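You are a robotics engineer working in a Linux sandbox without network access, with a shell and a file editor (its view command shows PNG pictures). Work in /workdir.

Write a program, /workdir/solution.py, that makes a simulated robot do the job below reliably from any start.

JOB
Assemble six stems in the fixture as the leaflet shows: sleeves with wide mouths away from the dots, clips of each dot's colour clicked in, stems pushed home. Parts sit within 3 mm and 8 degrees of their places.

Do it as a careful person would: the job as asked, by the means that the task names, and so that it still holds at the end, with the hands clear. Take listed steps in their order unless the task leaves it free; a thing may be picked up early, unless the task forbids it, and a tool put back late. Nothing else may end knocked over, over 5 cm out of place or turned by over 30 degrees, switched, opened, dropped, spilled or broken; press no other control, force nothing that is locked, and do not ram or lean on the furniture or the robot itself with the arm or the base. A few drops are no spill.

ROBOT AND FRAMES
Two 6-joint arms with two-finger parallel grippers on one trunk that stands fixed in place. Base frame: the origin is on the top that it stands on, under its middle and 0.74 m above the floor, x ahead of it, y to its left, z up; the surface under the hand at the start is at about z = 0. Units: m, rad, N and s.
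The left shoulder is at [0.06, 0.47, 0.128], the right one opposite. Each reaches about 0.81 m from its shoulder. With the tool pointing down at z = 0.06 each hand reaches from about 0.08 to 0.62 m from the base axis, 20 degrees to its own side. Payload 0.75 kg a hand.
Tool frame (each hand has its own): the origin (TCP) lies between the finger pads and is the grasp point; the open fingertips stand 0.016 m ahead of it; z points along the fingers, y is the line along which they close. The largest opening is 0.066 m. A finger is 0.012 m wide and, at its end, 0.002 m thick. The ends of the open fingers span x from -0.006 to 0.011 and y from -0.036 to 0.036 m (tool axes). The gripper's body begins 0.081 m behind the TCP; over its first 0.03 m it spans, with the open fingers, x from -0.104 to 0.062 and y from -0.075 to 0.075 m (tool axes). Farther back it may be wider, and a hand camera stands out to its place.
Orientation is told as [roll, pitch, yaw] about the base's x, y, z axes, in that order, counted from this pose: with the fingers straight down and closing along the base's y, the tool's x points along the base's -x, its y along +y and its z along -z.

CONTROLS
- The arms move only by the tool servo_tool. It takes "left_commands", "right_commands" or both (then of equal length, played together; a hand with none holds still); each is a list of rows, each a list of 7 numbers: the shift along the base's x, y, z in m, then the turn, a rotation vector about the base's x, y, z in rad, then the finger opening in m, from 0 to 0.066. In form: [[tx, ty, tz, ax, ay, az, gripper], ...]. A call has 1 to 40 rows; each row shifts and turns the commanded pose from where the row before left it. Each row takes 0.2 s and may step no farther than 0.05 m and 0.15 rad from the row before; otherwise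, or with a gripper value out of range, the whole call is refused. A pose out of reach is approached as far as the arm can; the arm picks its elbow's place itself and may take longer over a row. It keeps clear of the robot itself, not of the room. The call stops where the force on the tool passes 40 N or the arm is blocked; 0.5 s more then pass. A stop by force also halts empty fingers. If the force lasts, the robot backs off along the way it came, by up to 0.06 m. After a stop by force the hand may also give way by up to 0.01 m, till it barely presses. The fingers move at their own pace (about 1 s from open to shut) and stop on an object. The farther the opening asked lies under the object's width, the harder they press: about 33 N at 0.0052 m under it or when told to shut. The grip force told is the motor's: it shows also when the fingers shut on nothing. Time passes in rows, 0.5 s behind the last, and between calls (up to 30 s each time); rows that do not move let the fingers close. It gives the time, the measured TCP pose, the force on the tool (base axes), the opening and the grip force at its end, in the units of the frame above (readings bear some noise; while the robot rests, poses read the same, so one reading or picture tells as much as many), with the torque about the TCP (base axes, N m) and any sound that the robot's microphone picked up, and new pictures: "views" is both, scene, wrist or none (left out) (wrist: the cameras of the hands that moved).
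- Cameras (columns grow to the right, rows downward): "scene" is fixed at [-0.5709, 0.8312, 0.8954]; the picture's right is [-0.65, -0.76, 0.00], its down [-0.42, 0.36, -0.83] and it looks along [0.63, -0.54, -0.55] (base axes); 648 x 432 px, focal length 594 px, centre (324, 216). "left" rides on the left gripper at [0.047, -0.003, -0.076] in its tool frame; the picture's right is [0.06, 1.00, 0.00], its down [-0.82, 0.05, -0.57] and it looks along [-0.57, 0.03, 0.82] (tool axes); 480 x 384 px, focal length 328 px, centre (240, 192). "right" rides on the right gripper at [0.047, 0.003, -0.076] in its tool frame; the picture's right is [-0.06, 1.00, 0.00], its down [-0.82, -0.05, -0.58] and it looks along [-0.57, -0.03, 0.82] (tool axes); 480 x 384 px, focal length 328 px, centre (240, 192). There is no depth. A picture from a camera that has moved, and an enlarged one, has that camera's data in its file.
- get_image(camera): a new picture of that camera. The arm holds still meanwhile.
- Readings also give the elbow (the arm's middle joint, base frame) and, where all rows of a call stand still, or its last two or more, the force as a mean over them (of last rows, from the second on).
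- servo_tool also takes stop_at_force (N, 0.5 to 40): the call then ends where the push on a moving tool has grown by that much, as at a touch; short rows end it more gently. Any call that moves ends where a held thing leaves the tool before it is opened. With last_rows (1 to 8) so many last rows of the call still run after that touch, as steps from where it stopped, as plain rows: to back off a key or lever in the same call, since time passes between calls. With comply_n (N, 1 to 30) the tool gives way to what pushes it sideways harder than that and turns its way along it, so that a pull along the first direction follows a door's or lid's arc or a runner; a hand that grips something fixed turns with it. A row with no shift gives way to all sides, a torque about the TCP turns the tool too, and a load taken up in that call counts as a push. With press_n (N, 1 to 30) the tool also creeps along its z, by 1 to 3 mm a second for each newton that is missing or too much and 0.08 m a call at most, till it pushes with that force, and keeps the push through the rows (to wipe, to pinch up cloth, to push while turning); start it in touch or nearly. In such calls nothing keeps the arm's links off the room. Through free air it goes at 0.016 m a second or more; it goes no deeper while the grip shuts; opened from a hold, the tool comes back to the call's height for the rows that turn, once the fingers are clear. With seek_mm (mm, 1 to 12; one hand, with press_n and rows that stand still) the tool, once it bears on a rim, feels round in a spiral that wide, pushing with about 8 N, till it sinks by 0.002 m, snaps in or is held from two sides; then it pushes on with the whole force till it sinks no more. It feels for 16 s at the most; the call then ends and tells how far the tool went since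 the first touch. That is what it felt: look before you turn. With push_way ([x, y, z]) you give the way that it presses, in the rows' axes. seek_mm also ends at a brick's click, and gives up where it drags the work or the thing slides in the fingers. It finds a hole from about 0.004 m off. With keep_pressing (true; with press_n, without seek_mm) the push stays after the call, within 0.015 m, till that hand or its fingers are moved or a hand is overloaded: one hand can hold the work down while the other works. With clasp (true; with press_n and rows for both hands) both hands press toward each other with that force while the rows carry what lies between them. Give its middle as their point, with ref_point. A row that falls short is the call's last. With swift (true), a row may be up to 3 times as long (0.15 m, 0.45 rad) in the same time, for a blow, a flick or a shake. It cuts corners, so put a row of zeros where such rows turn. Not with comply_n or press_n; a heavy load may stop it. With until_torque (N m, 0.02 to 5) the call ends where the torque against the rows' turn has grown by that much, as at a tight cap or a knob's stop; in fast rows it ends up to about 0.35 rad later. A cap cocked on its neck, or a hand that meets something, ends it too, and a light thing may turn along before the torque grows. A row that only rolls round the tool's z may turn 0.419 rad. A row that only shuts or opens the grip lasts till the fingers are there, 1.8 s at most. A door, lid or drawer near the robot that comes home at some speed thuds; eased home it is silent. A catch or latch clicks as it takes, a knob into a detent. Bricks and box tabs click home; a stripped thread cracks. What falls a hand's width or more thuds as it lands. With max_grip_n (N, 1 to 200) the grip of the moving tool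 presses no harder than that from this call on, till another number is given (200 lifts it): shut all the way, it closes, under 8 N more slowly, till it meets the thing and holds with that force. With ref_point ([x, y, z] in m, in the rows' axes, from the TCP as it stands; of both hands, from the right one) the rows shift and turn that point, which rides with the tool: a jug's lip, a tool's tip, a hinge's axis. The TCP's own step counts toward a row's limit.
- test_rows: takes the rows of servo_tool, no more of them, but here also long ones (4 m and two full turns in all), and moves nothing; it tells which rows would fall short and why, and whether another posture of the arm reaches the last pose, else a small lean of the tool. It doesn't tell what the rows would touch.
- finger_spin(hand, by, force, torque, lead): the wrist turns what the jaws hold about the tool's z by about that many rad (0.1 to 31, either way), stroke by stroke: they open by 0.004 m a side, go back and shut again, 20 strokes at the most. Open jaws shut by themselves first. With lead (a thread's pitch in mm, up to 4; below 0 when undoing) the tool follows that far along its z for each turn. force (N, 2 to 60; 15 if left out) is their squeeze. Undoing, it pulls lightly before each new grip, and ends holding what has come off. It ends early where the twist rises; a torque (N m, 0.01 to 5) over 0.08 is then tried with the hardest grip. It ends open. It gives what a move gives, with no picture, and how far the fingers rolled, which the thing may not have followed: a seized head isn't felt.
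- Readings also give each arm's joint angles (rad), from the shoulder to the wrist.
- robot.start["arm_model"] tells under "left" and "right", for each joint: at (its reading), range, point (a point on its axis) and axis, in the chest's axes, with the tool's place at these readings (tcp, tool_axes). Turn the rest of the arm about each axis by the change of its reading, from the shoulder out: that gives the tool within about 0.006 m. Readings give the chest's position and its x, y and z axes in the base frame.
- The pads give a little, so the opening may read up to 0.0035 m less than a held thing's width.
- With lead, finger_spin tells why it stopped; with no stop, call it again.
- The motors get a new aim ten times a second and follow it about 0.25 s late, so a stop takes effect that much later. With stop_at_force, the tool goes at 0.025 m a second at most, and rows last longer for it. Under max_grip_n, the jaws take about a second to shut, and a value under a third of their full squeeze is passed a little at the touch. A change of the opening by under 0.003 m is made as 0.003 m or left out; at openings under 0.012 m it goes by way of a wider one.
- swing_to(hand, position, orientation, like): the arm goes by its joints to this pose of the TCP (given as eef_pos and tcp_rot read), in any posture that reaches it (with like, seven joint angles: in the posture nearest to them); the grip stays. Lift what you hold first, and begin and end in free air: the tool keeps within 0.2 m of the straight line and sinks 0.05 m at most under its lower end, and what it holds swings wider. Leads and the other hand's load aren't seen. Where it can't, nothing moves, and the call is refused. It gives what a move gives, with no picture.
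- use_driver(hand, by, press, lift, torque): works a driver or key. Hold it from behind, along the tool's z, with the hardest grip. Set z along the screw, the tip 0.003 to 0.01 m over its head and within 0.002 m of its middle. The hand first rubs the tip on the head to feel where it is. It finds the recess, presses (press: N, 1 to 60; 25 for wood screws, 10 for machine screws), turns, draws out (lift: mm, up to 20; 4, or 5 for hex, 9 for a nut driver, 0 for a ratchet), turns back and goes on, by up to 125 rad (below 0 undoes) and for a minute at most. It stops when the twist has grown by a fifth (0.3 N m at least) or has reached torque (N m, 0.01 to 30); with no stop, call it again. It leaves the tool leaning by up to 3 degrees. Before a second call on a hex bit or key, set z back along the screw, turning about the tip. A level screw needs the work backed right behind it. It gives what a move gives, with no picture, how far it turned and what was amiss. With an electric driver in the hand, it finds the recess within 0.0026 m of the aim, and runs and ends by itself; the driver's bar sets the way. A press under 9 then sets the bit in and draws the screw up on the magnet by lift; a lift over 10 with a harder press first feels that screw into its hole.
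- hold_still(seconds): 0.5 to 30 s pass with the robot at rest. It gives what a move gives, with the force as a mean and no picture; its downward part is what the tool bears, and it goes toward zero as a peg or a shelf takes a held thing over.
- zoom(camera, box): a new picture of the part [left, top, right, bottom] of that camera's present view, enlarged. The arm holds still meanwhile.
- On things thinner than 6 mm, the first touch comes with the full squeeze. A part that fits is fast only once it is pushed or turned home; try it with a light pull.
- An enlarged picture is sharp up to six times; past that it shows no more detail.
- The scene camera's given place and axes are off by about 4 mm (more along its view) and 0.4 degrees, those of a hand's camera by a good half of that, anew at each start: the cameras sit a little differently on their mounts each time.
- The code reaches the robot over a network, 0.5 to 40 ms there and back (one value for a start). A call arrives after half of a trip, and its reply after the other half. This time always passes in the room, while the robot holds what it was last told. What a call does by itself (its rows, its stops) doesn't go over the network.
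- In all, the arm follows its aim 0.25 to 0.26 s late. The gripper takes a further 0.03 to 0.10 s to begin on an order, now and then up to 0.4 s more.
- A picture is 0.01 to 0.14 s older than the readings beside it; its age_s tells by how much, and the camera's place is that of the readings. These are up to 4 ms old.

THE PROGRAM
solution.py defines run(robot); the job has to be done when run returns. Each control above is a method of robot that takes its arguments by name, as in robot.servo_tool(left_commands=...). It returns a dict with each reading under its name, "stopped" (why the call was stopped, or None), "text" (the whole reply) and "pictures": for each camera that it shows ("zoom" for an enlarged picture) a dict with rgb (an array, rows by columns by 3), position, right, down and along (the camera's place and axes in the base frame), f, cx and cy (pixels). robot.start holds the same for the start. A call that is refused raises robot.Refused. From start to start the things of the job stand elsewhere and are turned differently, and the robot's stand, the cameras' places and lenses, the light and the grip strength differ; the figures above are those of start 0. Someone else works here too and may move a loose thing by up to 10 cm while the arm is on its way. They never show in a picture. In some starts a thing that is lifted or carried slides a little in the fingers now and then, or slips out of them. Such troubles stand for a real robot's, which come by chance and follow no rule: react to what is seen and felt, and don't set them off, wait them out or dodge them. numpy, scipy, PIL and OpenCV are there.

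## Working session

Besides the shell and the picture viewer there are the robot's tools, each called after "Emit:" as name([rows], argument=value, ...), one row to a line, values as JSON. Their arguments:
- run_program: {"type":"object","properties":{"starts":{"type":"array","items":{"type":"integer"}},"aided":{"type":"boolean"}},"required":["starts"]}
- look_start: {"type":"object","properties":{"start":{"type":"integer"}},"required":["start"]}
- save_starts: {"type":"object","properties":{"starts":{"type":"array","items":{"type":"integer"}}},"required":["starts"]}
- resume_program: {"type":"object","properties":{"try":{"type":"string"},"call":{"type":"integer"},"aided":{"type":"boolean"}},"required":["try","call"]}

Start 0 reads:
clock: 0.0
left_eef_pos: [0.2885, -0.0016, 0.2226]
left_tcp_rot: [0.021, 0.011, -0.007]
left_force: [0.2, -0.3, 1.4]
left_torque: [0.03, -0.02, 0.02]
left_gripper_width: 0.0659
left_grasp_force: 0.0
left_joint angles: [1.119, 0.813, 0.0, 0.302, 0.002, 2.047, 1.112]
left_elbow: [0.1732, 0.2369, 0.2908]
right_eef_pos: [0.2603, -0.3284, 0.3336]
right_tcp_rot: [-0.01, 0.014, 0.0]
right_force: [1.5, 0.4, 0.5]
right_torque: [0.01, -0.03, 0.02]
right_gripper_width: 0.0659
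right_grasp_force: 0.1
right_joint angles: [0.616, -0.307, 0.0, 1.532, -0.002, 1.932, 0.614]
right_elbow: [0.032, -0.49, 0.4321]
chest position: [-0.0001, 0.0001, 0.128]
chest axes: [[1.0, 0.0, 0.0], [0.0, 1.0, 0.0], [0.0, 0.0, 1.0]]
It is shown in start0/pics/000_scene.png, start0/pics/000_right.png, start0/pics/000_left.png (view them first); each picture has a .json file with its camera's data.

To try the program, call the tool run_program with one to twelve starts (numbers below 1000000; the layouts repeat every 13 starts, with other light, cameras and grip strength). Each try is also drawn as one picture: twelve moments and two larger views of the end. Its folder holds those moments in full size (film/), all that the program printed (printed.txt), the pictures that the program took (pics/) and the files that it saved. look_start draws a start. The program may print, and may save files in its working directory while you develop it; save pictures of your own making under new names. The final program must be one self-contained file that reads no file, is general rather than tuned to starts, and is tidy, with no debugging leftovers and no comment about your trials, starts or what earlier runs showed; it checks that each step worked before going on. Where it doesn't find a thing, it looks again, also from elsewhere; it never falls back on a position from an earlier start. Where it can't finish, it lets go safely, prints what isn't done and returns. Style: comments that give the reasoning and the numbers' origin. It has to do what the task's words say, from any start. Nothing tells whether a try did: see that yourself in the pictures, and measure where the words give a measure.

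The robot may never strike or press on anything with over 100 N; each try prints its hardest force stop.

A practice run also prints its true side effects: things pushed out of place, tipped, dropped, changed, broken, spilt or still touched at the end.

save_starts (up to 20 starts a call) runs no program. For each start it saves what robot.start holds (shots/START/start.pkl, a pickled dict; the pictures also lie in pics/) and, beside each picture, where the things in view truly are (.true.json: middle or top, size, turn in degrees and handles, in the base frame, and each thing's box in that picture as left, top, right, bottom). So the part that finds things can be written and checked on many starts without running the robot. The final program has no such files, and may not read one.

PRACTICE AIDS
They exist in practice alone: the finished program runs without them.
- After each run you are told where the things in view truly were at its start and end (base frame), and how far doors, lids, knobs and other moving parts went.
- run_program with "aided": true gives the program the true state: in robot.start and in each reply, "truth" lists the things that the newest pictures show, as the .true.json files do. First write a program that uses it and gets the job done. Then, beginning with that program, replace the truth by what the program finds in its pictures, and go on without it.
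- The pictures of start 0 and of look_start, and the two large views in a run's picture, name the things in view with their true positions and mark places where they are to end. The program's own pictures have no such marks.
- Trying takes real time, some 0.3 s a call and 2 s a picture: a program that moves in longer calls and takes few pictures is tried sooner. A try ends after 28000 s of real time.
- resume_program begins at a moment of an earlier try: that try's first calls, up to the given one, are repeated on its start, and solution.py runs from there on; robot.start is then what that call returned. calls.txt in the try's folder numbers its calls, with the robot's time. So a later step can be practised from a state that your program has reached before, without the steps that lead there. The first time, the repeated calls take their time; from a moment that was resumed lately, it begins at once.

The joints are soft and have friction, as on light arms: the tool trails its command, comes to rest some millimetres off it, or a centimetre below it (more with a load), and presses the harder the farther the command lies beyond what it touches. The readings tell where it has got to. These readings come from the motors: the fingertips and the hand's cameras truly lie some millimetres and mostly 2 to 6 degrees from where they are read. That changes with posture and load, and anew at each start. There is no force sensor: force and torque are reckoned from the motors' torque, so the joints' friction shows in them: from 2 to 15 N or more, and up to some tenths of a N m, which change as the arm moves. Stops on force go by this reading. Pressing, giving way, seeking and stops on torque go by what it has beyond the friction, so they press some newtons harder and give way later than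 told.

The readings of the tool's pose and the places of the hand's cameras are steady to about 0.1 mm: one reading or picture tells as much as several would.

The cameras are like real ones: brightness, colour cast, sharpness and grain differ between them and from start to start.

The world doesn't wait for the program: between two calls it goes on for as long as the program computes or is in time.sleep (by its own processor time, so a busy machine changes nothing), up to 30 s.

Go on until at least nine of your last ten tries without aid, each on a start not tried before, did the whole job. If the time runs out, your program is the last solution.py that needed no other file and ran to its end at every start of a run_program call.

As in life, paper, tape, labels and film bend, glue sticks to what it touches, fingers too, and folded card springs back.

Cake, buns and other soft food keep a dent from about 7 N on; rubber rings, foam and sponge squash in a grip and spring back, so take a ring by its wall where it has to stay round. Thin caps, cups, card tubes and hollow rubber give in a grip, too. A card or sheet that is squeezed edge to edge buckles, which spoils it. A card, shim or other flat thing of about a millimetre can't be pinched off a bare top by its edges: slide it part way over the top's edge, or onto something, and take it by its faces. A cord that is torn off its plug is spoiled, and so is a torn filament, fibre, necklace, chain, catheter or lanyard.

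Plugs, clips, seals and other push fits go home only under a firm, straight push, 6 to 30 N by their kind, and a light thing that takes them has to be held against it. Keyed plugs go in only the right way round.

```bash
cd /workdir; ls -laR . | head -60; nproc; free -g; python3 --version
```

```text
.:
total 16
drwxr-xr-x  4 agent agent 4096 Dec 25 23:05 .
drwxr-xr-x 22 root  root  4096 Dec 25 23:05 ..
drwxr-xr-x  2 agent agent 4096 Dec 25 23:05 pics
drwxr-xr-x  3 agent agent 4096 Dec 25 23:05 start0

./pics:
total 8
drwxr-xr-x 2 agent agent 4096 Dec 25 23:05 .
drwxr-xr-x 4 agent agent 4096 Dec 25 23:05 ..

./start0:
total 12
drwxr-xr-x 3 agent agent 4096 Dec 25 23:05 .
drwxr-xr-x 4 agent agent 4096 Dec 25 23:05 ..
drwxr-xr-x 2 agent agent 4096 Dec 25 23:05 pics

./start0/pics:
total 920
drwxr-xr-x 2 agent agent   4096 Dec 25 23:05 .
drwxr-xr-x 3 agent agent   4096 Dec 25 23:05 ..
-rw-r--r-- 1 agent agent    197 Jan  1  1970 000_left.json
-rw-r--r-- 1 agent agent 250174 Jan  1  1970 000_left.png
-rw-r--r-- 1 agent agent    200 Jan  1  1970 000_right.json
-rw-r--r-- 1 agent agent 244641 Jan  1  1970 000_right.png
-rw-r--r-- 1 agent agent    200 Jan  1  1970 000_scene.json
-rw-r--r-- 1 agent agent 421016 Jan  1  1970 000_scene.png
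2
               total        used        free      shared  buff/cache   available
Mem:               3           0           3           0           0           3
Swap:              0           0           0
Python 3.13.15
```

View /workdir/start0/pics/000_scene.png

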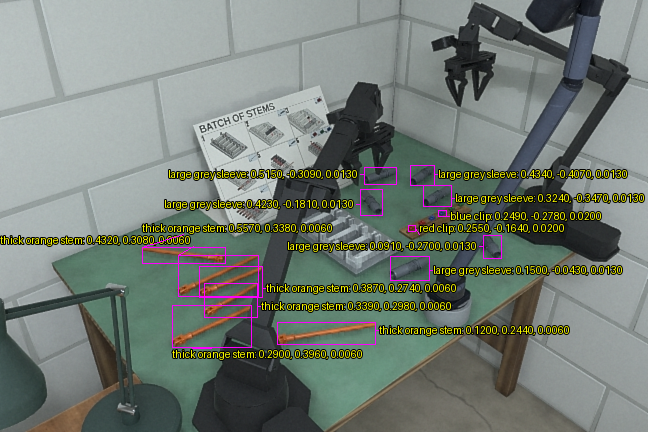

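View /workdir/start0/pics/000_right.png

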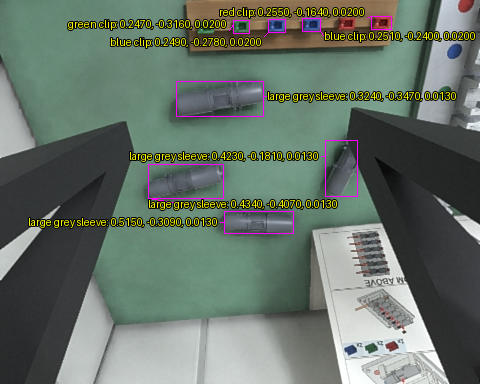

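View /workdir/start0/pics/000_left.png

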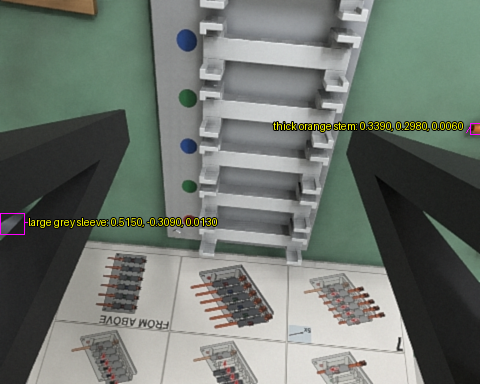

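Emit:
save_starts(starts=[0,1,2,3,4,5,6,7,8,9,10,11,12])

```text
shots/0: start.pkl, pics/000_scene.true.json, pics/000_right.true.json, pics/000_left.true.json
shots/1: start.pkl, pics/000_scene.true.json, pics/000_right.true.json, pics/000_left.true.json
shots/2: start.pkl, pics/000_scene.true.json, pics/000_right.true.json, pics/000_left.true.json
shots/3: start.pkl, pics/000_scene.true.json, pics/000_right.true.json, pics/000_left.true.json
shots/4: start.pkl, pics/000_scene.true.json, pics/000_right.true.json, pics/000_left.true.json
shots/5: start.pkl, pics/000_scene.true.json, pics/000_right.true.json, pics/000_left.true.json
shots/6: start.pkl, pics/000_scene.true.json, pics/000_right.true.json, pics/000_left.true.json
shots/7: start.pkl, pics/000_scene.true.json, pics/000_right.true.json, pics/000_left.true.json
shots/8: start.pkl, pics/000_scene.true.json, pics/000_right.true.json, pics/000_left.true.json
shots/9: start.pkl, pics/000_scene.true.json, pics/000_right.true.json, pics/000_left.true.json
shots/10: start.pkl, pics/000_scene.true.json, pics/000_right.true.json, pics/000_left.true.json
shots/11: start.pkl, pics/000_scene.true.json, pics/000_right.true.json, pics/000_left.true.json
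shots/12: start.pkl, pics/000_scene.true.json, pics/000_right.true.json, pics/000_left.true.json
```

```bash
cd /workdir; cat start0/pics/*.json; python3 -c "
import cv2, scipy, numpy, PIL; print(cv2.__version__, scipy.__version__, numpy.__version__, PIL.__version__)"; pip list 2>/dev/null
```

```text
{"position": [0.2426, -0.005, 0.2974], "right": [-0.0516, 0.9984, 0.0214], "down": [0.823, 0.0304, 0.5671], "along": [0.5655, 0.0468, -0.8234], "f": 328.4, "cx": 240.0, "cy": 192.0, "age_s": 0.106}{"position": [0.2134, -0.3258, 0.408], "right": [0.0594, 0.9982, -0.0112], "down": [0.8242, -0.0427, 0.5646], "along": [0.5631, -0.0428, -0.8253], "f": 328.4, "cx": 240.0, "cy": 192.0, "age_s": 0.121}{"position": [-0.5709, 0.8312, 0.8954], "right": [-0.6509, -0.7591, 0.0], "down": [-0.4179, 0.3584, -0.8348], "along": [0.6337, -0.5434, -0.5505], "f": 593.5, "cx": 324.0, "cy": 216.0, "age_s": 0.132}4.12.0 1.16.1 2.3.5 12.3.0
```

```bash
cd /workdir; ls -R shots/0; python3 -c "
import json
for c in ['scene','left','right']:
    d=json.load(open(f'shots/0/pics/000_{c}.true.json'))
    print(c)
    if isinstance(d,list):
        for t in d: print(' ',t)
    else: print(d)
import pickle
s=pickle.load(open('shots/0/start.pkl','rb'))
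for k,v in s.items():
    if k=='pictures':
        for c,p in v.items(): print(c,{a:(b if a!='rgb' else b.shape) for a,b in p.items()})
    else: print(k,v)
"
```

```text
shots/0:
pics
start.pkl

shots/0/pics:
000_left.json
000_left.png
000_left.true.json
000_right.json
000_right.png
000_right.true.json
000_scene.json
000_scene.png
000_scene.true.json
scene
{'time_s': 0.0, 'things': [{'name': 'large grey sleeve', 'centre': [0.15, -0.043, 0.013], 'size': [0.102, 0.034, 0.025], 'yaw': -97.0, 'tilt': 0, 'foot_top_z': [0.0, 0.025], 'box': [390, 256, 429, 280]}, {'name': 'thick orange stem', 'centre': [0.12, 0.244, 0.006], 'size': [0.216, 0.017, 0.013], 'yaw': -117.0, 'tilt': 1, 'foot_top_z': [-0.002, 0.013], 'box': [277, 322, 375, 344]}, {'name': 'large grey sleeve', 'centre': [0.324, -0.347, 0.013], 'size': [0.102, 0.034, 0.025], 'yaw': 94.0, 'tilt': 0, 'foot_top_z': [0.0, 0.025], 'box': [423, 185, 451, 206]}, {'name': 'thick orange stem', 'centre': [0.29, 0.396, 0.006], 'size': [0.216, 0.017, 0.013], 'yaw': -93.0, 'tilt': 1, 'foot_top_z': [-0.002, 0.013], 'box': [172, 305, 251, 347]}, {'name': 'large grey sleeve', 'centre': [0.423, -0.181, 0.013], 'size': [0.102, 0.034, 0.025], 'yaw': 158.0, 'tilt': 0, 'foot_top_z': [0.0, 0.025], 'box': [360, 189, 382, 215]}, {'name': 'thick orange stem', 'centre': [0.339, 0.298, 0.006], 'size': [0.216, 0.017, 0.013], 'yaw': -86.0, 'tilt': 1, 'foot_top_z': [-0.002, 0.013], 'box': [204, 283, 257, 317]}, {'name': 'large grey sleeve', 'centre': [0.091, -0.27, 0.013], 'size': [0.102, 0.034, 0.025], 'yaw': 151.0, 'tilt': 0, 'foot_top_z': [0.0, 0.025], 'box': [483, 235, 501, 258]}, {'name': 'thick orange stem', 'centre': [0.387, 0.274, 0.006], 'size': [0.216, 0.017, 0.013], 'yaw': -94.0, 'tilt': 1, 'foot_top_z': [-0.002, 0.013], 'box': [199, 266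, 262, 297]}, {'name': 'large grey sleeve', 'centre': [0.515, -0.309, 0.013], 'size': [0.102, 0.034, 0.025], 'yaw': -99.0, 'tilt': 0, 'foot_top_z': [0.0, 0.025], 'box': [364, 167, 396, 184]}, {'name': 'thick orange stem', 'centre': [0.432, 0.308, 0.006], 'size': [0.216, 0.017, 0.013], 'yaw': -90.0, 'tilt': 1, 'foot_top_z': [-0.002, 0.013], 'box': [178, 255, 258, 296]}, {'name': 'large grey sleeve', 'centre': [0.434, -0.407, 0.013], 'size': [0.102, 0.034, 0.025], 'yaw': -80.0, 'tilt': 0, 'foot_top_z': [0.0, 0.025], 'box': [410, 165, 434, 185]}, {'name': 'thick orange stem', 'centre': [0.557, 0.338, 0.006], 'size': [0.216, 0.017, 0.013], 'yaw': 38.0, 'tilt': 1, 'foot_top_z': [-0.002, 0.013], 'box': [142, 247, 225, 263]}, {'name': 'red clip', 'centre': [0.255, -0.164, 0.02], 'size': [0.017, 0.011, 0.008], 'yaw': -93.0, 'tilt': 0, 'foot_top_z': [0.016, 0.024], 'box': [408, 225, 415, 231]}, {'name': 'blue clip', 'centre': [0.251, -0.24, 0.02], 'size': [0.017, 0.011, 0.008], 'yaw': -93.0, 'tilt': 0, 'foot_top_z': [0.016, 0.024]}, {'name': 'green clip', 'centre': [0.247, -0.316, 0.02], 'size': [0.017, 0.011, 0.008], 'yaw': -93.0, 'tilt': 0, 'foot_top_z': [0.016, 0.024]}, {'name': 'blue clip', 'centre': [0.249, -0.278, 0.02], 'size': [0.017, 0.011, 0.008], 'yaw': -93.0, 'tilt': 0, 'foot_top_z': [0.016, 0.024], 'box': [438, 210, 446, 216]}]}
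left
{'time_s': 0.0, 'things': [{'name': 'large grey sleeve', 'centre': [0.15, -0.043, 0.013], 'size': [0.102, 0.034, 0.025], 'yaw': -97.0, 'tilt': 0, 'foot_top_z': [0.0, 0.025]}, {'name': 'thick orange stem', 'centre': [0.12, 0.244, 0.006], 'size': [0.216, 0.017, 0.013], 'yaw': -117.0, 'tilt': 1, 'foot_top_z': [-0.002, 0.013]}, {'name': 'large grey sleeve', 'centre': [0.324, -0.347, 0.013], 'size': [0.102, 0.034, 0.025], 'yaw': 94.0, 'tilt': 0, 'foot_top_z': [0.0, 0.025]}, {'name': 'thick orange stem', 'centre': [0.29, 0.396, 0.006], 'size': [0.216, 0.017, 0.013], 'yaw': -93.0, 'tilt': 1, 'foot_top_z': [-0.002, 0.013]}, {'name': 'large grey sleeve', 'centre': [0.423, -0.181, 0.013], 'size': [0.102, 0.034, 0.025], 'yaw': 158.0, 'tilt': 0, 'foot_top_z': [0.0, 0.025]}, {'name': 'thick orange stem', 'centre': [0.339, 0.298, 0.006], 'size': [0.216, 0.017, 0.013], 'yaw': -86.0, 'tilt': 1, 'foot_top_z': [-0.002, 0.013], 'box': [470, 123, 480, 134]}, {'name': 'large grey sleeve', 'centre': [0.091, -0.27, 0.013], 'size': [0.102, 0.034, 0.025], 'yaw': 151.0, 'tilt': 0, 'foot_top_z': [0.0, 0.025]}, {'name': 'thick orange stem', 'centre': [0.387, 0.274, 0.006], 'size': [0.216, 0.017, 0.013], 'yaw': -94.0, 'tilt': 1, 'foot_top_z': [-0.002, 0.013]}, {'name': 'large grey sleeve', 'centre': [0.515, -0.309, 0.013], 'size': [0.102, 0.034, 0.025], 'yaw': -99.0, 'tilt': 0, 'foot_top_z': [0.0, 0.025], 'box': [0, 213, 24, 234]}, {'name': 'thick orange stem', 'centre': [0.432, 0.308, 0.006], 'size': [0.216, 0.017, 0.013], 'yaw': -90.0, 'tilt': 1, 'foot_top_z': [-0.002, 0.013]}, {'name': 'large grey sleeve', 'centre': [0.434, -0.407, 0.013], 'size': [0.102, 0.034, 0.025], 'yaw': -80.0, 'tilt': 0, 'foot_top_z': [0.0, 0.025]}, {'name': 'thick orange stem', 'centre': [0.557, 0.338, 0.006], 'size':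 [0.216, 0.017, 0.013], 'yaw': 38.0, 'tilt': 1, 'foot_top_z': [-0.002, 0.013]}, {'name': 'red clip', 'centre': [0.255, -0.164, 0.02], 'size': [0.017, 0.011, 0.008], 'yaw': -93.0, 'tilt': 0, 'foot_top_z': [0.016, 0.024]}, {'name': 'blue clip', 'centre': [0.251, -0.24, 0.02], 'size': [0.017, 0.011, 0.008], 'yaw': -93.0, 'tilt': 0, 'foot_top_z': [0.016, 0.024]}, {'name': 'green clip', 'centre': [0.247, -0.316, 0.02], 'size': [0.017, 0.011, 0.008], 'yaw': -93.0, 'tilt': 0, 'foot_top_z': [0.016, 0.024]}, {'name': 'blue clip', 'centre': [0.249, -0.278, 0.02], 'size': [0.017, 0.011, 0.008], 'yaw': -93.0, 'tilt': 0, 'foot_top_z': [0.016, 0.024]}]}
right
{'time_s': 0.0, 'things': [{'name': 'large grey sleeve', 'centre': [0.15, -0.043, 0.013], 'size': [0.102, 0.034, 0.025], 'yaw': -97.0, 'tilt': 0, 'foot_top_z': [0.0, 0.025]}, {'name': 'thick orange stem', 'centre': [0.12, 0.244, 0.006], 'size': [0.216, 0.017, 0.013], 'yaw': -117.0, 'tilt': 1, 'foot_top_z': [-0.002, 0.013]}, {'name': 'large grey sleeve', 'centre': [0.324, -0.347, 0.013], 'size': [0.102, 0.034, 0.025], 'yaw': 94.0, 'tilt': 0, 'foot_top_z': [0.0, 0.025], 'box': [176, 81, 263, 116]}, {'name': 'thick orange stem', 'centre': [0.29, 0.396, 0.006], 'size': [0.216, 0.017, 0.013], 'yaw': -93.0, 'tilt': 1, 'foot_top_z': [-0.002, 0.013]}, {'name': 'large grey sleeve', 'centre': [0.423, -0.181, 0.013], 'size': [0.102, 0.034, 0.025], 'yaw': 158.0, 'tilt': 0, 'foot_top_z': [0.0, 0.025], 'box': [325, 140, 357, 196]}, {'name': 'thick orange stem', 'centre': [0.339, 0.298, 0.006], 'size': [0.216, 0.017, 0.013], 'yaw': -86.0, 'tilt': 1, 'foot_top_z': [-0.002, 0.013]}, {'name': 'large grey sleeve', 'centre': [0.091, -0.27, 0.013], 'size': [0.102, 0.034, 0.025], 'yaw': 151.0, 'tilt': 0, 'foot_top_z': [0.0, 0.025]}, {'name': 'thick orange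 stem', 'centre': [0.387, 0.274, 0.006], 'size': [0.216, 0.017, 0.013], 'yaw': -94.0, 'tilt': 1, 'foot_top_z': [-0.002, 0.013]}, {'name': 'large grey sleeve', 'centre': [0.515, -0.309, 0.013], 'size': [0.102, 0.034, 0.025], 'yaw': -99.0, 'tilt': 0, 'foot_top_z': [0.0, 0.025], 'box': [224, 211, 293, 233]}, {'name': 'thick orange stem', 'centre': [0.432, 0.308, 0.006], 'size': [0.216, 0.017, 0.013], 'yaw': -90.0, 'tilt': 1, 'foot_top_z': [-0.002, 0.013]}, {'name': 'large grey sleeve', 'centre': [0.434, -0.407, 0.013], 'size': [0.102, 0.034, 0.025], 'yaw': -80.0, 'tilt': 0, 'foot_top_z': [0.0, 0.025], 'box': [148, 164, 223, 198]}, {'name': 'thick orange stem', 'centre': [0.557, 0.338, 0.006], 'size': [0.216, 0.017, 0.013], 'yaw': 38.0, 'tilt': 1, 'foot_top_z': [-0.002, 0.013]}, {'name': 'red clip', 'centre': [0.255, -0.164, 0.02], 'size': [0.017, 0.011, 0.008], 'yaw': -93.0, 'tilt': 0, 'foot_top_z': [0.016, 0.024], 'box': [371, 16, 391, 29]}, {'name': 'blue clip', 'centre': [0.251, -0.24, 0.02], 'size': [0.017, 0.011, 0.008], 'yaw': -93.0, 'tilt': 0, 'foot_top_z': [0.016, 0.024], 'box': [302, 18, 320, 31]}, {'name': 'green clip', 'centre': [0.247, -0.316, 0.02], 'size': [0.017, 0.011, 0.008], 'yaw': -93.0, 'tilt': 0, 'foot_top_z': [0.016, 0.024], 'box': [233, 20, 249, 33]}, {'name': 'blue clip', 'centre': [0.249, -0.278, 0.02], 'size': [0.017, 0.011, 0.008], 'yaw': -93.0, 'tilt': 0, 'foot_top_z': [0.016, 0.024], 'box': [268, 19, 285, 32]}]}
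stopped None
text clock: 0.0
left_eef_pos: [0.2885, -0.0016, 0.2226]
left_tcp_rot: [0.021, 0.011, -0.007]
left_force: [0.2, -0.3, 1.4]
left_torque: [0.03, -0.02, 0.02]
left_gripper_width: 0.0659
left_grasp_force: 0.0
left_joint angles: [1.119, 0.813, 0.0, 0.302, 0.002, 2.047, 1.112]
left_elbow: [0.1732, 0.2369, 0.2908]
right_eef_pos: [0.2603, -0.3284, 0.3336]
right_tcp_rot: [-0.01, 0.014, 0.0]
right_force: [1.5, 0.4, 0.5]
right_torque: [0.01, -0.03, 0.02]
right_gripper_width: 0.0659
right_grasp_force: 0.1
right_joint angles: [0.616, -0.307, 0.0, 1.532, -0.002, 1.932, 0.614]
right_elbow: [0.032, -0.49, 0.4321]
chest position: [-0.0001, 0.0001, 0.128]
chest axes: [[1.0, 0.0, 0.0], [0.0, 1.0, 0.0], [0.0, 0.0, 1.0]]
clock 0.0
left_eef_pos [0.2885, -0.0016, 0.2226]
left_tcp_rot [0.021, 0.011, -0.007]
left_force [0.2, -0.3, 1.4]
left_torque [0.03, -0.02, 0.02]
left_gripper_width 0.0659
left_grasp_force 0.0
left_joint angles [1.119, 0.813, 0.0, 0.302, 0.002, 2.047, 1.112]
left_elbow [0.1732, 0.2369, 0.2908]
right_eef_pos [0.2603, -0.3284, 0.3336]
right_tcp_rot [-0.01, 0.014, 0.0]
right_force [1.5, 0.4, 0.5]
right_torque [0.01, -0.03, 0.02]
right_gripper_width 0.0659
right_grasp_force 0.1
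right_joint angles [0.616, -0.307, 0.0, 1.532, -0.002, 1.932, 0.614]
right_elbow [0.032, -0.49, 0.4321]
chest position [-0.0001, 0.0001, 0.128]
chest axes [[1.0, 0.0, 0.0], [0.0, 1.0, 0.0], [0.0, 0.0, 1.0]]
scene {'position': array([-0.5709,  0.8312,  0.8954]), 'right': array([-0.6509, -0.7591,  0.    ]), 'down': array([-0.4179,  0.3584, -0.8348]), 'along': array([ 0.6337, -0.5434, -0.5505]), 'f': 593.5, 'cx': 324.0, 'cy': 216.0, 'age_s': 0.132, 'rgb': (432, 648, 3)}
right {'position': array([ 0.2134, -0.3258,  0.408 ]), 'right': array([ 0.0594,  0.9982, -0.0112]), 'down': array([ 0.8242, -0.0427,  0.5646]), 'along': array([ 0.5631, -0.0428, -0.8253]), 'f': 328.4, 'cx': 240.0, 'cy': 192.0, 'age_s': 0.121, 'rgb': (384, 480, 3)}
left {'position': array([ 0.2426, -0.005 ,  0.2974]), 'right': array([-0.0516,  0.9984,  0.0214]), 'down': array([0.823 , 0.0304, 0.5671]), 'along': array([ 0.5655,  0.0468, -0.8234]), 'f': 328.4, 'cx': 240.0, 'cy': 192.0, 'age_s': 0.106, 'rgb': (384, 480, 3)}
arm_model {'left': {'at': [1.11928, 0.81402, 0.0, 0.30281, 0.0014, 2.04779, 1.11108], 'range': [[-3.05433, 3.05433], [-1.81514, 1.22173], [0.0, 0.0], [0.03491, 3.10669], [-3.05433, 3.05433], [-1.8326, 2.19911], [-3.05433, 3.05433]], 'point': [[0.06, 0.47, -0.048], [0.06, 0.47, 0.0], [0.06, 0.47, 0.0], [0.173, 0.237, 0.1627], [0.2515, 0.0752, 0.2504], [0.2907, -0.0056, 0.2942], [0.2895, -0.0035, 0.1895]], 'axis': [[0.0, 0.0, -1.0], [0.8998, 0.4364, 0.0], [0.0, 0.0, 0.0], [0.8998, 0.4364, 0.0], [-0.3922, 0.8087, -0.4385], [0.9, 0.4358, -0.0013], [0.0113, -0.0202, 0.9997]], 'slides': [False, False, False, False, False, False, False], 'tcp': [0.2885, -0.0016, 0.0945], 'tool_axes': [[-0.9999, 0.0078, 0.0106], [0.0081, 0.9998, 0.0201], [-0.0105, 0.0202, -0.9997]]}, 'right': {'at': [0.61645, -0.30648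, 0.0, 1.5331, -0.00122, 1.93295, 0.6147], 'range': [[-3.05433, 3.05433], [-1.81514, 1.22173], [0.0, 0.0], [0.03491, 3.10669], [-3.05433, 3.05433], [-1.8326, 2.19911], [-3.05433, 3.05433]], 'point': [[0.06, -0.47, -0.048], [0.06, -0.47, 0.0], [0.06, -0.47, 0.0], [0.0325, -0.4895, 0.304], [0.1861, -0.3807, 0.3715], [0.2629, -0.3263, 0.4053], [0.2614, -0.3274, 0.3006]], 'axis': [[0.0, 0.0, 1.0], [-0.5781, 0.816, 0.0], [0.0, 0.0, 0.0], [-0.5781, 0.816, 0.0], [0.7681, 0.5442, 0.3375], [-0.5778, 0.8162, -0.0011], [-0.0139, -0.0112, -0.9998]], 'slides': [False, False, False, False, False, False, False], 'tcp': [0.2602, -0.3285, 0.2056], 'tool_axes': [[-0.9999, -0.0003, 0.0131], [-0.0005, 0.9999, -0.0112], [-0.0131, -0.0112, -0.9999]]}}
```

```bash
cd /workdir; mkdir -p tmp; cat > tmp/mont.py <<'E'
import pickle, numpy as np, cv2
ims=[]
for i in range(13):
    s=pickle.load(open(f'shots/{i}/start.pkl','rb'))
    im=s['pictures']['scene']['rgb'].copy()
    cv2.putText(im,str(i),(10,30),0,1,(255,255,0),2)
    ims.append(im)
    print(i,s['left_eef_pos'],s['right_eef_pos'],s['pictures']['scene']['position'],s['chest position'],s['arm_model']['left']['point'][0],s['arm_model']['right']['point'][0])
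for k in range(0,13,6):
    l=ims[k:k+6]
    while len(l)<6: l.append(np.zeros_like(ims[0]))
    cv2.imwrite(f'tmp/m{k}.png',np.vstack([np.hstack(l[:3]),np.hstack(l[3:])])[...,::-1])
E
python3 tmp/mont.py
```

```text
0 [0.2885, -0.0016, 0.2226] [0.2603, -0.3284, 0.3336] [-0.5709  0.8312  0.8954] [-0.0001, 0.0001, 0.128] [0.06, 0.47, -0.048] [0.06, -0.47, -0.048]
1 [0.3964, 0.4702, 0.3047] [0.2833, -0.3081, 0.3123] [-0.0825  0.5462  1.0743] [-0.0, -0.0001, 0.1277] [0.06, 0.47, -0.048] [0.06, -0.47, -0.048]
2 [0.3965, 0.4711, 0.2751] [0.3967, -0.4314, 0.2813] [-0.5761  1.2925  1.1921] [-0.0001, 0.0, 0.1278] [0.06, 0.47, -0.048] [0.06, -0.47, -0.048]
3 [0.3946, 0.4716, 0.2022] [0.2872, -0.3054, 0.3544] [-0.0602  0.5623  1.0441] [-0.0, 0.0, 0.1281] [0.06, 0.47, -0.048] [0.06, -0.47, -0.048]
4 [0.3958, 0.4689, 0.2605] [0.2854, -0.3766, 0.2671] [-0.1399  0.543   0.9939] [-0.0001, 0.0001, 0.1281] [0.06, 0.47, -0.048] [0.06, -0.47, -0.048]
5 [0.3954, 0.4688, 0.249] [0.3252, -0.4073, 0.2554] [-0.1054  0.5982  0.9359] [-0.0001, -0.0003, 0.128] [0.06, 0.47, -0.048] [0.06, -0.47, -0.048]
6 [0.3944, 0.4681, 0.2018] [0.2513, -0.3659, 0.3525] [-0.4121  0.7556  1.5852] [-0.0, -0.0002, 0.128] [0.06, 0.47, -0.048] [0.06, -0.47, -0.048]
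7 [0.3962, 0.4683, 0.2821] [0.2672, -0.3865, 0.289] [-0.1844  0.448   1.029 ] [0.0, 0.0001, 0.1278] [0.06, 0.47, -0.048] [0.06, -0.47, -0.048]
8 [0.3945, 0.472, 0.2018] [0.3094, -0.3392, 0.336] [-0.4329  0.964   0.9262] [0.0002, 0.0002, 0.1281] [0.06, 0.47, -0.048] [0.06, -0.47, -0.048]
9 [0.3964, 0.4695, 0.2714] [0.3312, -0.4991, 0.2785] [-0.8547  1.471   1.5188] [-0.0001, -0.0001, 0.128] [0.06, 0.47, -0.048] [0.06, -0.47, -0.048]
10 [0.3963, 0.4707, 0.2775] [0.3413, -0.4435, 0.2845] [-0.1269  0.5153  1.0171] [-0.0, 0.0, 0.1281] [0.06, 0.47, -0.048] [0.06, -0.47, -0.048]
11 [0.3961, 0.4704, 0.2719] [0.3919, -0.4582, 0.2781] [-0.1945  0.7606  0.7134] [0.0001, -0.0, 0.128] [0.06, 0.47, -0.048] [0.06, -0.47, -0.048]
12 [0.3966, 0.4714, 0.2833] [0.3132, -0.438, 0.2905] [-0.5147  0.8553  1.0134] [0.0, -0.0001, 0.1279] [0.06, 0.47, -0.048] [0.06, -0.47, -0.048]
```

View /workdir/tmp/m0.png

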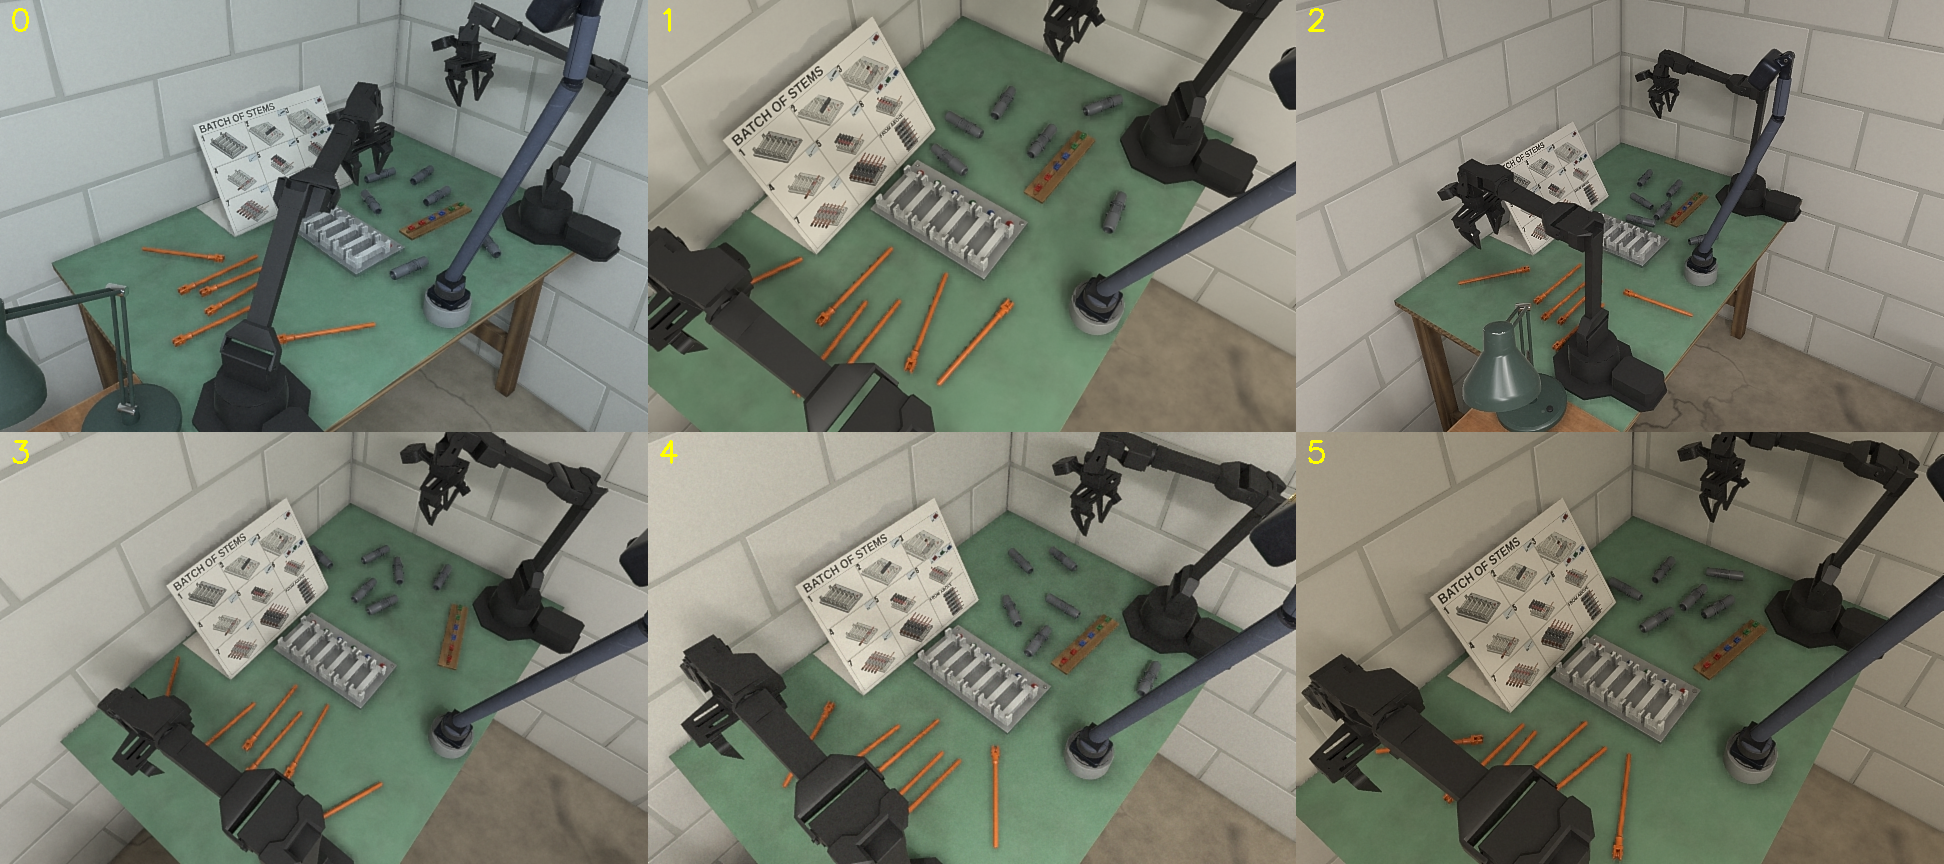

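View /workdir/tmp/m6.png

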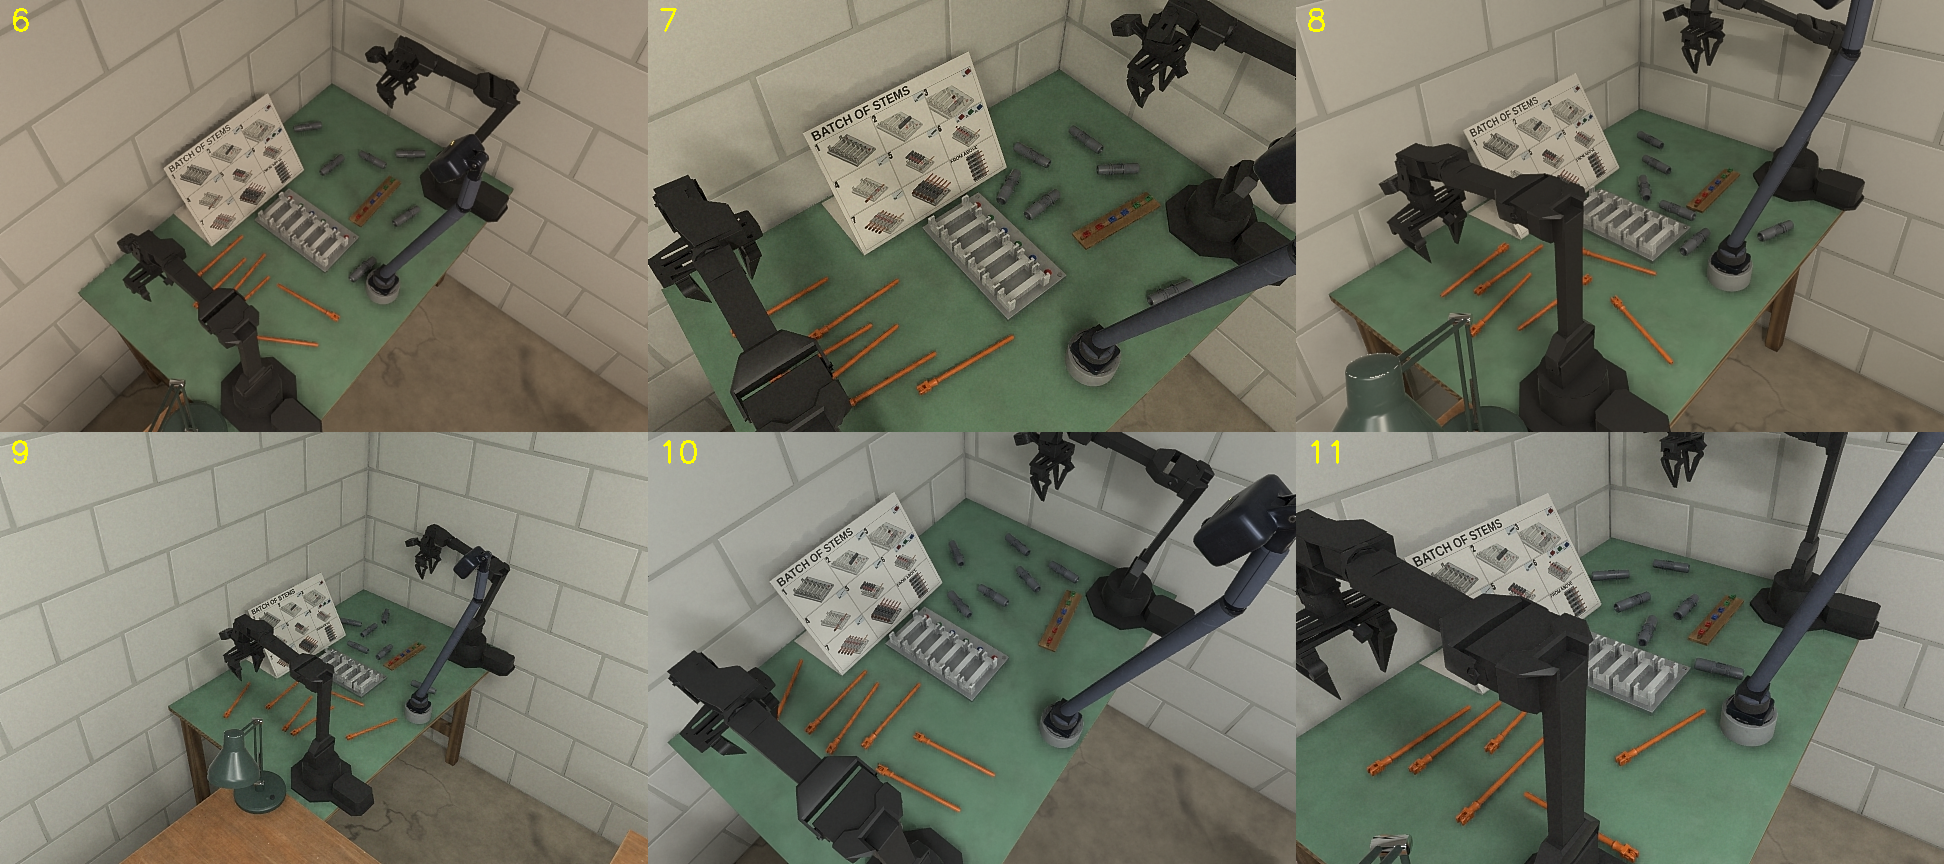

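```bash
cd /workdir; cat > solution.py <<'E'
import numpy as np
from PIL import Image
def run(robot):
    boxes={'l1':[150,45,260,130],'l2':[230,45,350,130],'l3':[150,110,270,200],'l4':[250,100,370,190],'l5':[170,170,290,260],'lall':[140,40,380,260],'fix':[265,185,425,325],'rack':[415,180,525,255],'sl':[330,120,500,230],'st':[255,325,375,405]}
    for k,b in boxes.items():
        r=robot.zoom(camera='scene',box=b)
        p=r['pictures']['zoom']
        print(k,p['rgb'].shape,p['f'],p['cx'],p['cy'],r['clock'] if 'clock' in r else None, list(r.keys()))
        Image.fromarray(p['rgb']).save(f'z_{k}.png')
E
```

```text
(no output)
```

Emit:
run_program(starts=[7], aided=true)

```text
start 7: the program ran to its end; ended at 1 s after 10 calls; force stops 0; side effects: none; picture: runs/002_start7/film.png
truly, at the start (base frame, m): large grey sleeve middle [0.34, -0.191, 0.013], turned -87.0 degrees; thick orange stem middle [0.214, 0.333, 0.006], turned -96.0 degrees; large grey sleeve middle [0.303, -0.414, 0.013], turned 54.0 degrees; thick orange stem middle [0.147, 0.191, 0.006], turned -97.0 degrees; large grey sleeve middle [0.426, -0.428, 0.013], turned 1.0 degrees; thick orange stem middle [0.291, 0.358, 0.006], turned -86.0 degrees; large grey sleeve middle [-0.004, -0.236, 0.013], turned 74.0 degrees; thick orange stem middle [0.34, 0.399, 0.006], turned -94.0 degrees; large grey sleeve middle [0.432, -0.166, 0.013], turned -64.0 degrees; thick orange stem middle [0.385, 0.297, 0.006], turned -89.0 degrees; large grey sleeve middle [0.473, -0.281, 0.013], turned -168.0 degrees; thick orange stem middle [0.489, 0.413, 0.006], turned -91.0 degrees; red clip middle [0.211, -0.205, 0.02], turned -96.0 degrees; blue clip middle [0.203, -0.281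, 0.02], turned -96.0 degrees; green clip middle [0.194, -0.357, 0.02], turned -96.0 degrees; blue clip middle [0.198, -0.319, 0.02], turned -96.0 degrees
truly, at the end (base frame, m): large grey sleeve middle [0.34, -0.191, 0.013], turned -87.0 degrees; thick orange stem middle [0.214, 0.333, 0.006], turned -96.0 degrees; large grey sleeve middle [0.303, -0.414, 0.013], turned 54.0 degrees; thick orange stem middle [0.147, 0.191, 0.006], turned -97.0 degrees; large grey sleeve middle [0.426, -0.428, 0.013], turned 1.0 degrees; thick orange stem middle [0.291, 0.358, 0.006], turned -86.0 degrees; large grey sleeve middle [-0.004, -0.236, 0.013], turned 74.0 degrees; thick orange stem middle [0.34, 0.399, 0.006], turned -94.0 degrees; large grey sleeve middle [0.432, -0.166, 0.013], turned -64.0 degrees; thick orange stem middle [0.385, 0.297, 0.006], turned -89.0 degrees; large grey sleeve middle [0.473, -0.281, 0.013], turned -168.0 degrees; thick orange stem middle [0.489, 0.413, 0.006], turned -91.0 degrees; red clip middle [0.211, -0.205, 0.02], turned -96.0 degrees; blue clip middle [0.203, -0.281, 0.02], turned -96.0 degrees; green clip middle [0.194, -0.357, 0.02], turned -96.0 degrees; blue clip middle [0.198, -0.319, 0.02], turned -96.0 degrees
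l1 (432, 648, 3) 2778.1 928.8 869.1 None ['stopped', 'text', '5.08 times; it has an f, cx and cy of its own', 'truth', 'pictures']
l2 (432, 648, 3) 2778.1 496.8 869.1 None ['stopped', 'text', '5.08 times; it has an f, cx and cy of its own', 'truth', 'pictures']
l3 (432, 648, 3) 2623.8 871.2 508.8 None ['stopped', 'text', '4.80 times; it has an f, cx and cy of its own', 'truth', 'pictures']
l4 (432, 648, 3) 2623.8 391.2 556.8 None ['stopped', 'text', '4.80 times; it has an f, cx and cy of its own', 'truth', 'pictures']
l5 (432, 648, 3) 2623.8 775.2 220.8 None ['stopped', 'text', '4.80 times; it has an f, cx and cy of its own', 'truth', 'pictures']
lall (432, 648, 3) 1073.4 449.7 345.6 None ['stopped', 'text', '1.96 times; it has an f, cx and cy of its own', 'truth', 'pictures']
fix (432, 648, 3) 1686.7 259.2 95.7 None ['stopped', 'text', '3.09 times; it has an f, cx and cy of its own', 'truth', 'pictures']
rack (432, 648, 3) 3148.6 -517.0 207.4 None ['stopped', 'text', '5.76 times; it has an f, cx and cy of its own', 'truth', 'pictures']
sl (432, 648, 3) 2083.6 -22.9 372.3 None ['stopped', 'text', '3.81 times; it has an f, cx and cy of its own', 'truth', 'pictures']
st (432, 648, 3) 2951.8 372.6 -588.6 None ['stopped', 'text', '5.40 times; it has an f, cx and cy of its own', 'truth', 'pictures']
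```

```bash
cd /workdir; ls -R runs/002_start7 | head -60; cat runs/002_start7/calls.txt; python3 -c "
import cv2,numpy as np
d='runs/002_start7/'
L=[cv2.imread(d+f'z_{k}.png') for k in ['l1','l2','l3','l4','l5','lall']]
cv2.imwrite('tmp/a.png',np.vstack([np.hstack(L[:3]),np.hstack(L[3:])]))
L=[cv2.imread(d+f'z_{k}.png') for k in ['fix','rack','sl','st']]
cv2.imwrite('tmp/b.png',np.vstack([np.hstack(L[:2]),np.hstack(L[2:])]))
"
```

```text
runs/002_start7:
calls.txt
film
film.png
pics
printed.txt
solution.py
z_fix.png
z_l1.png
z_l2.png
z_l3.png
z_l4.png
z_l5.png
z_lall.png
z_rack.png
z_sl.png
z_st.png

runs/002_start7/film:
00_0s.png
01_0s.png
02_0s.png
03_0s.png
04_0s.png
05_0s.png
06_1s.png
07_1s.png
08_1s.png
09_1s.png
10_1s.png
11_1s.png

runs/002_start7/pics:
000_left.json
000_left.png
000_right.json
000_right.png
000_scene.json
000_scene.png
001_zoom.json
001_zoom.png
002_zoom.json
002_zoom.png
003_zoom.json
003_zoom.png
004_zoom.json
004_zoom.png
005_zoom.json
005_zoom.png
006_zoom.json
006_zoom.png
007_zoom.json
007_zoom.png
008_zoom.json
008_zoom.png
009_zoom.json
009_zoom.png
010_zoom.json
010_zoom.png
1 0.0 s zoom
2 0.2 s zoom
3 0.3 s zoom
4 0.5 s zoom
5 0.6 s zoom
6 0.8 s zoom
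7 0.9 s zoom
8 1.1 s zoom
9 1.2 s zoom
10 1.4 s zoom
```

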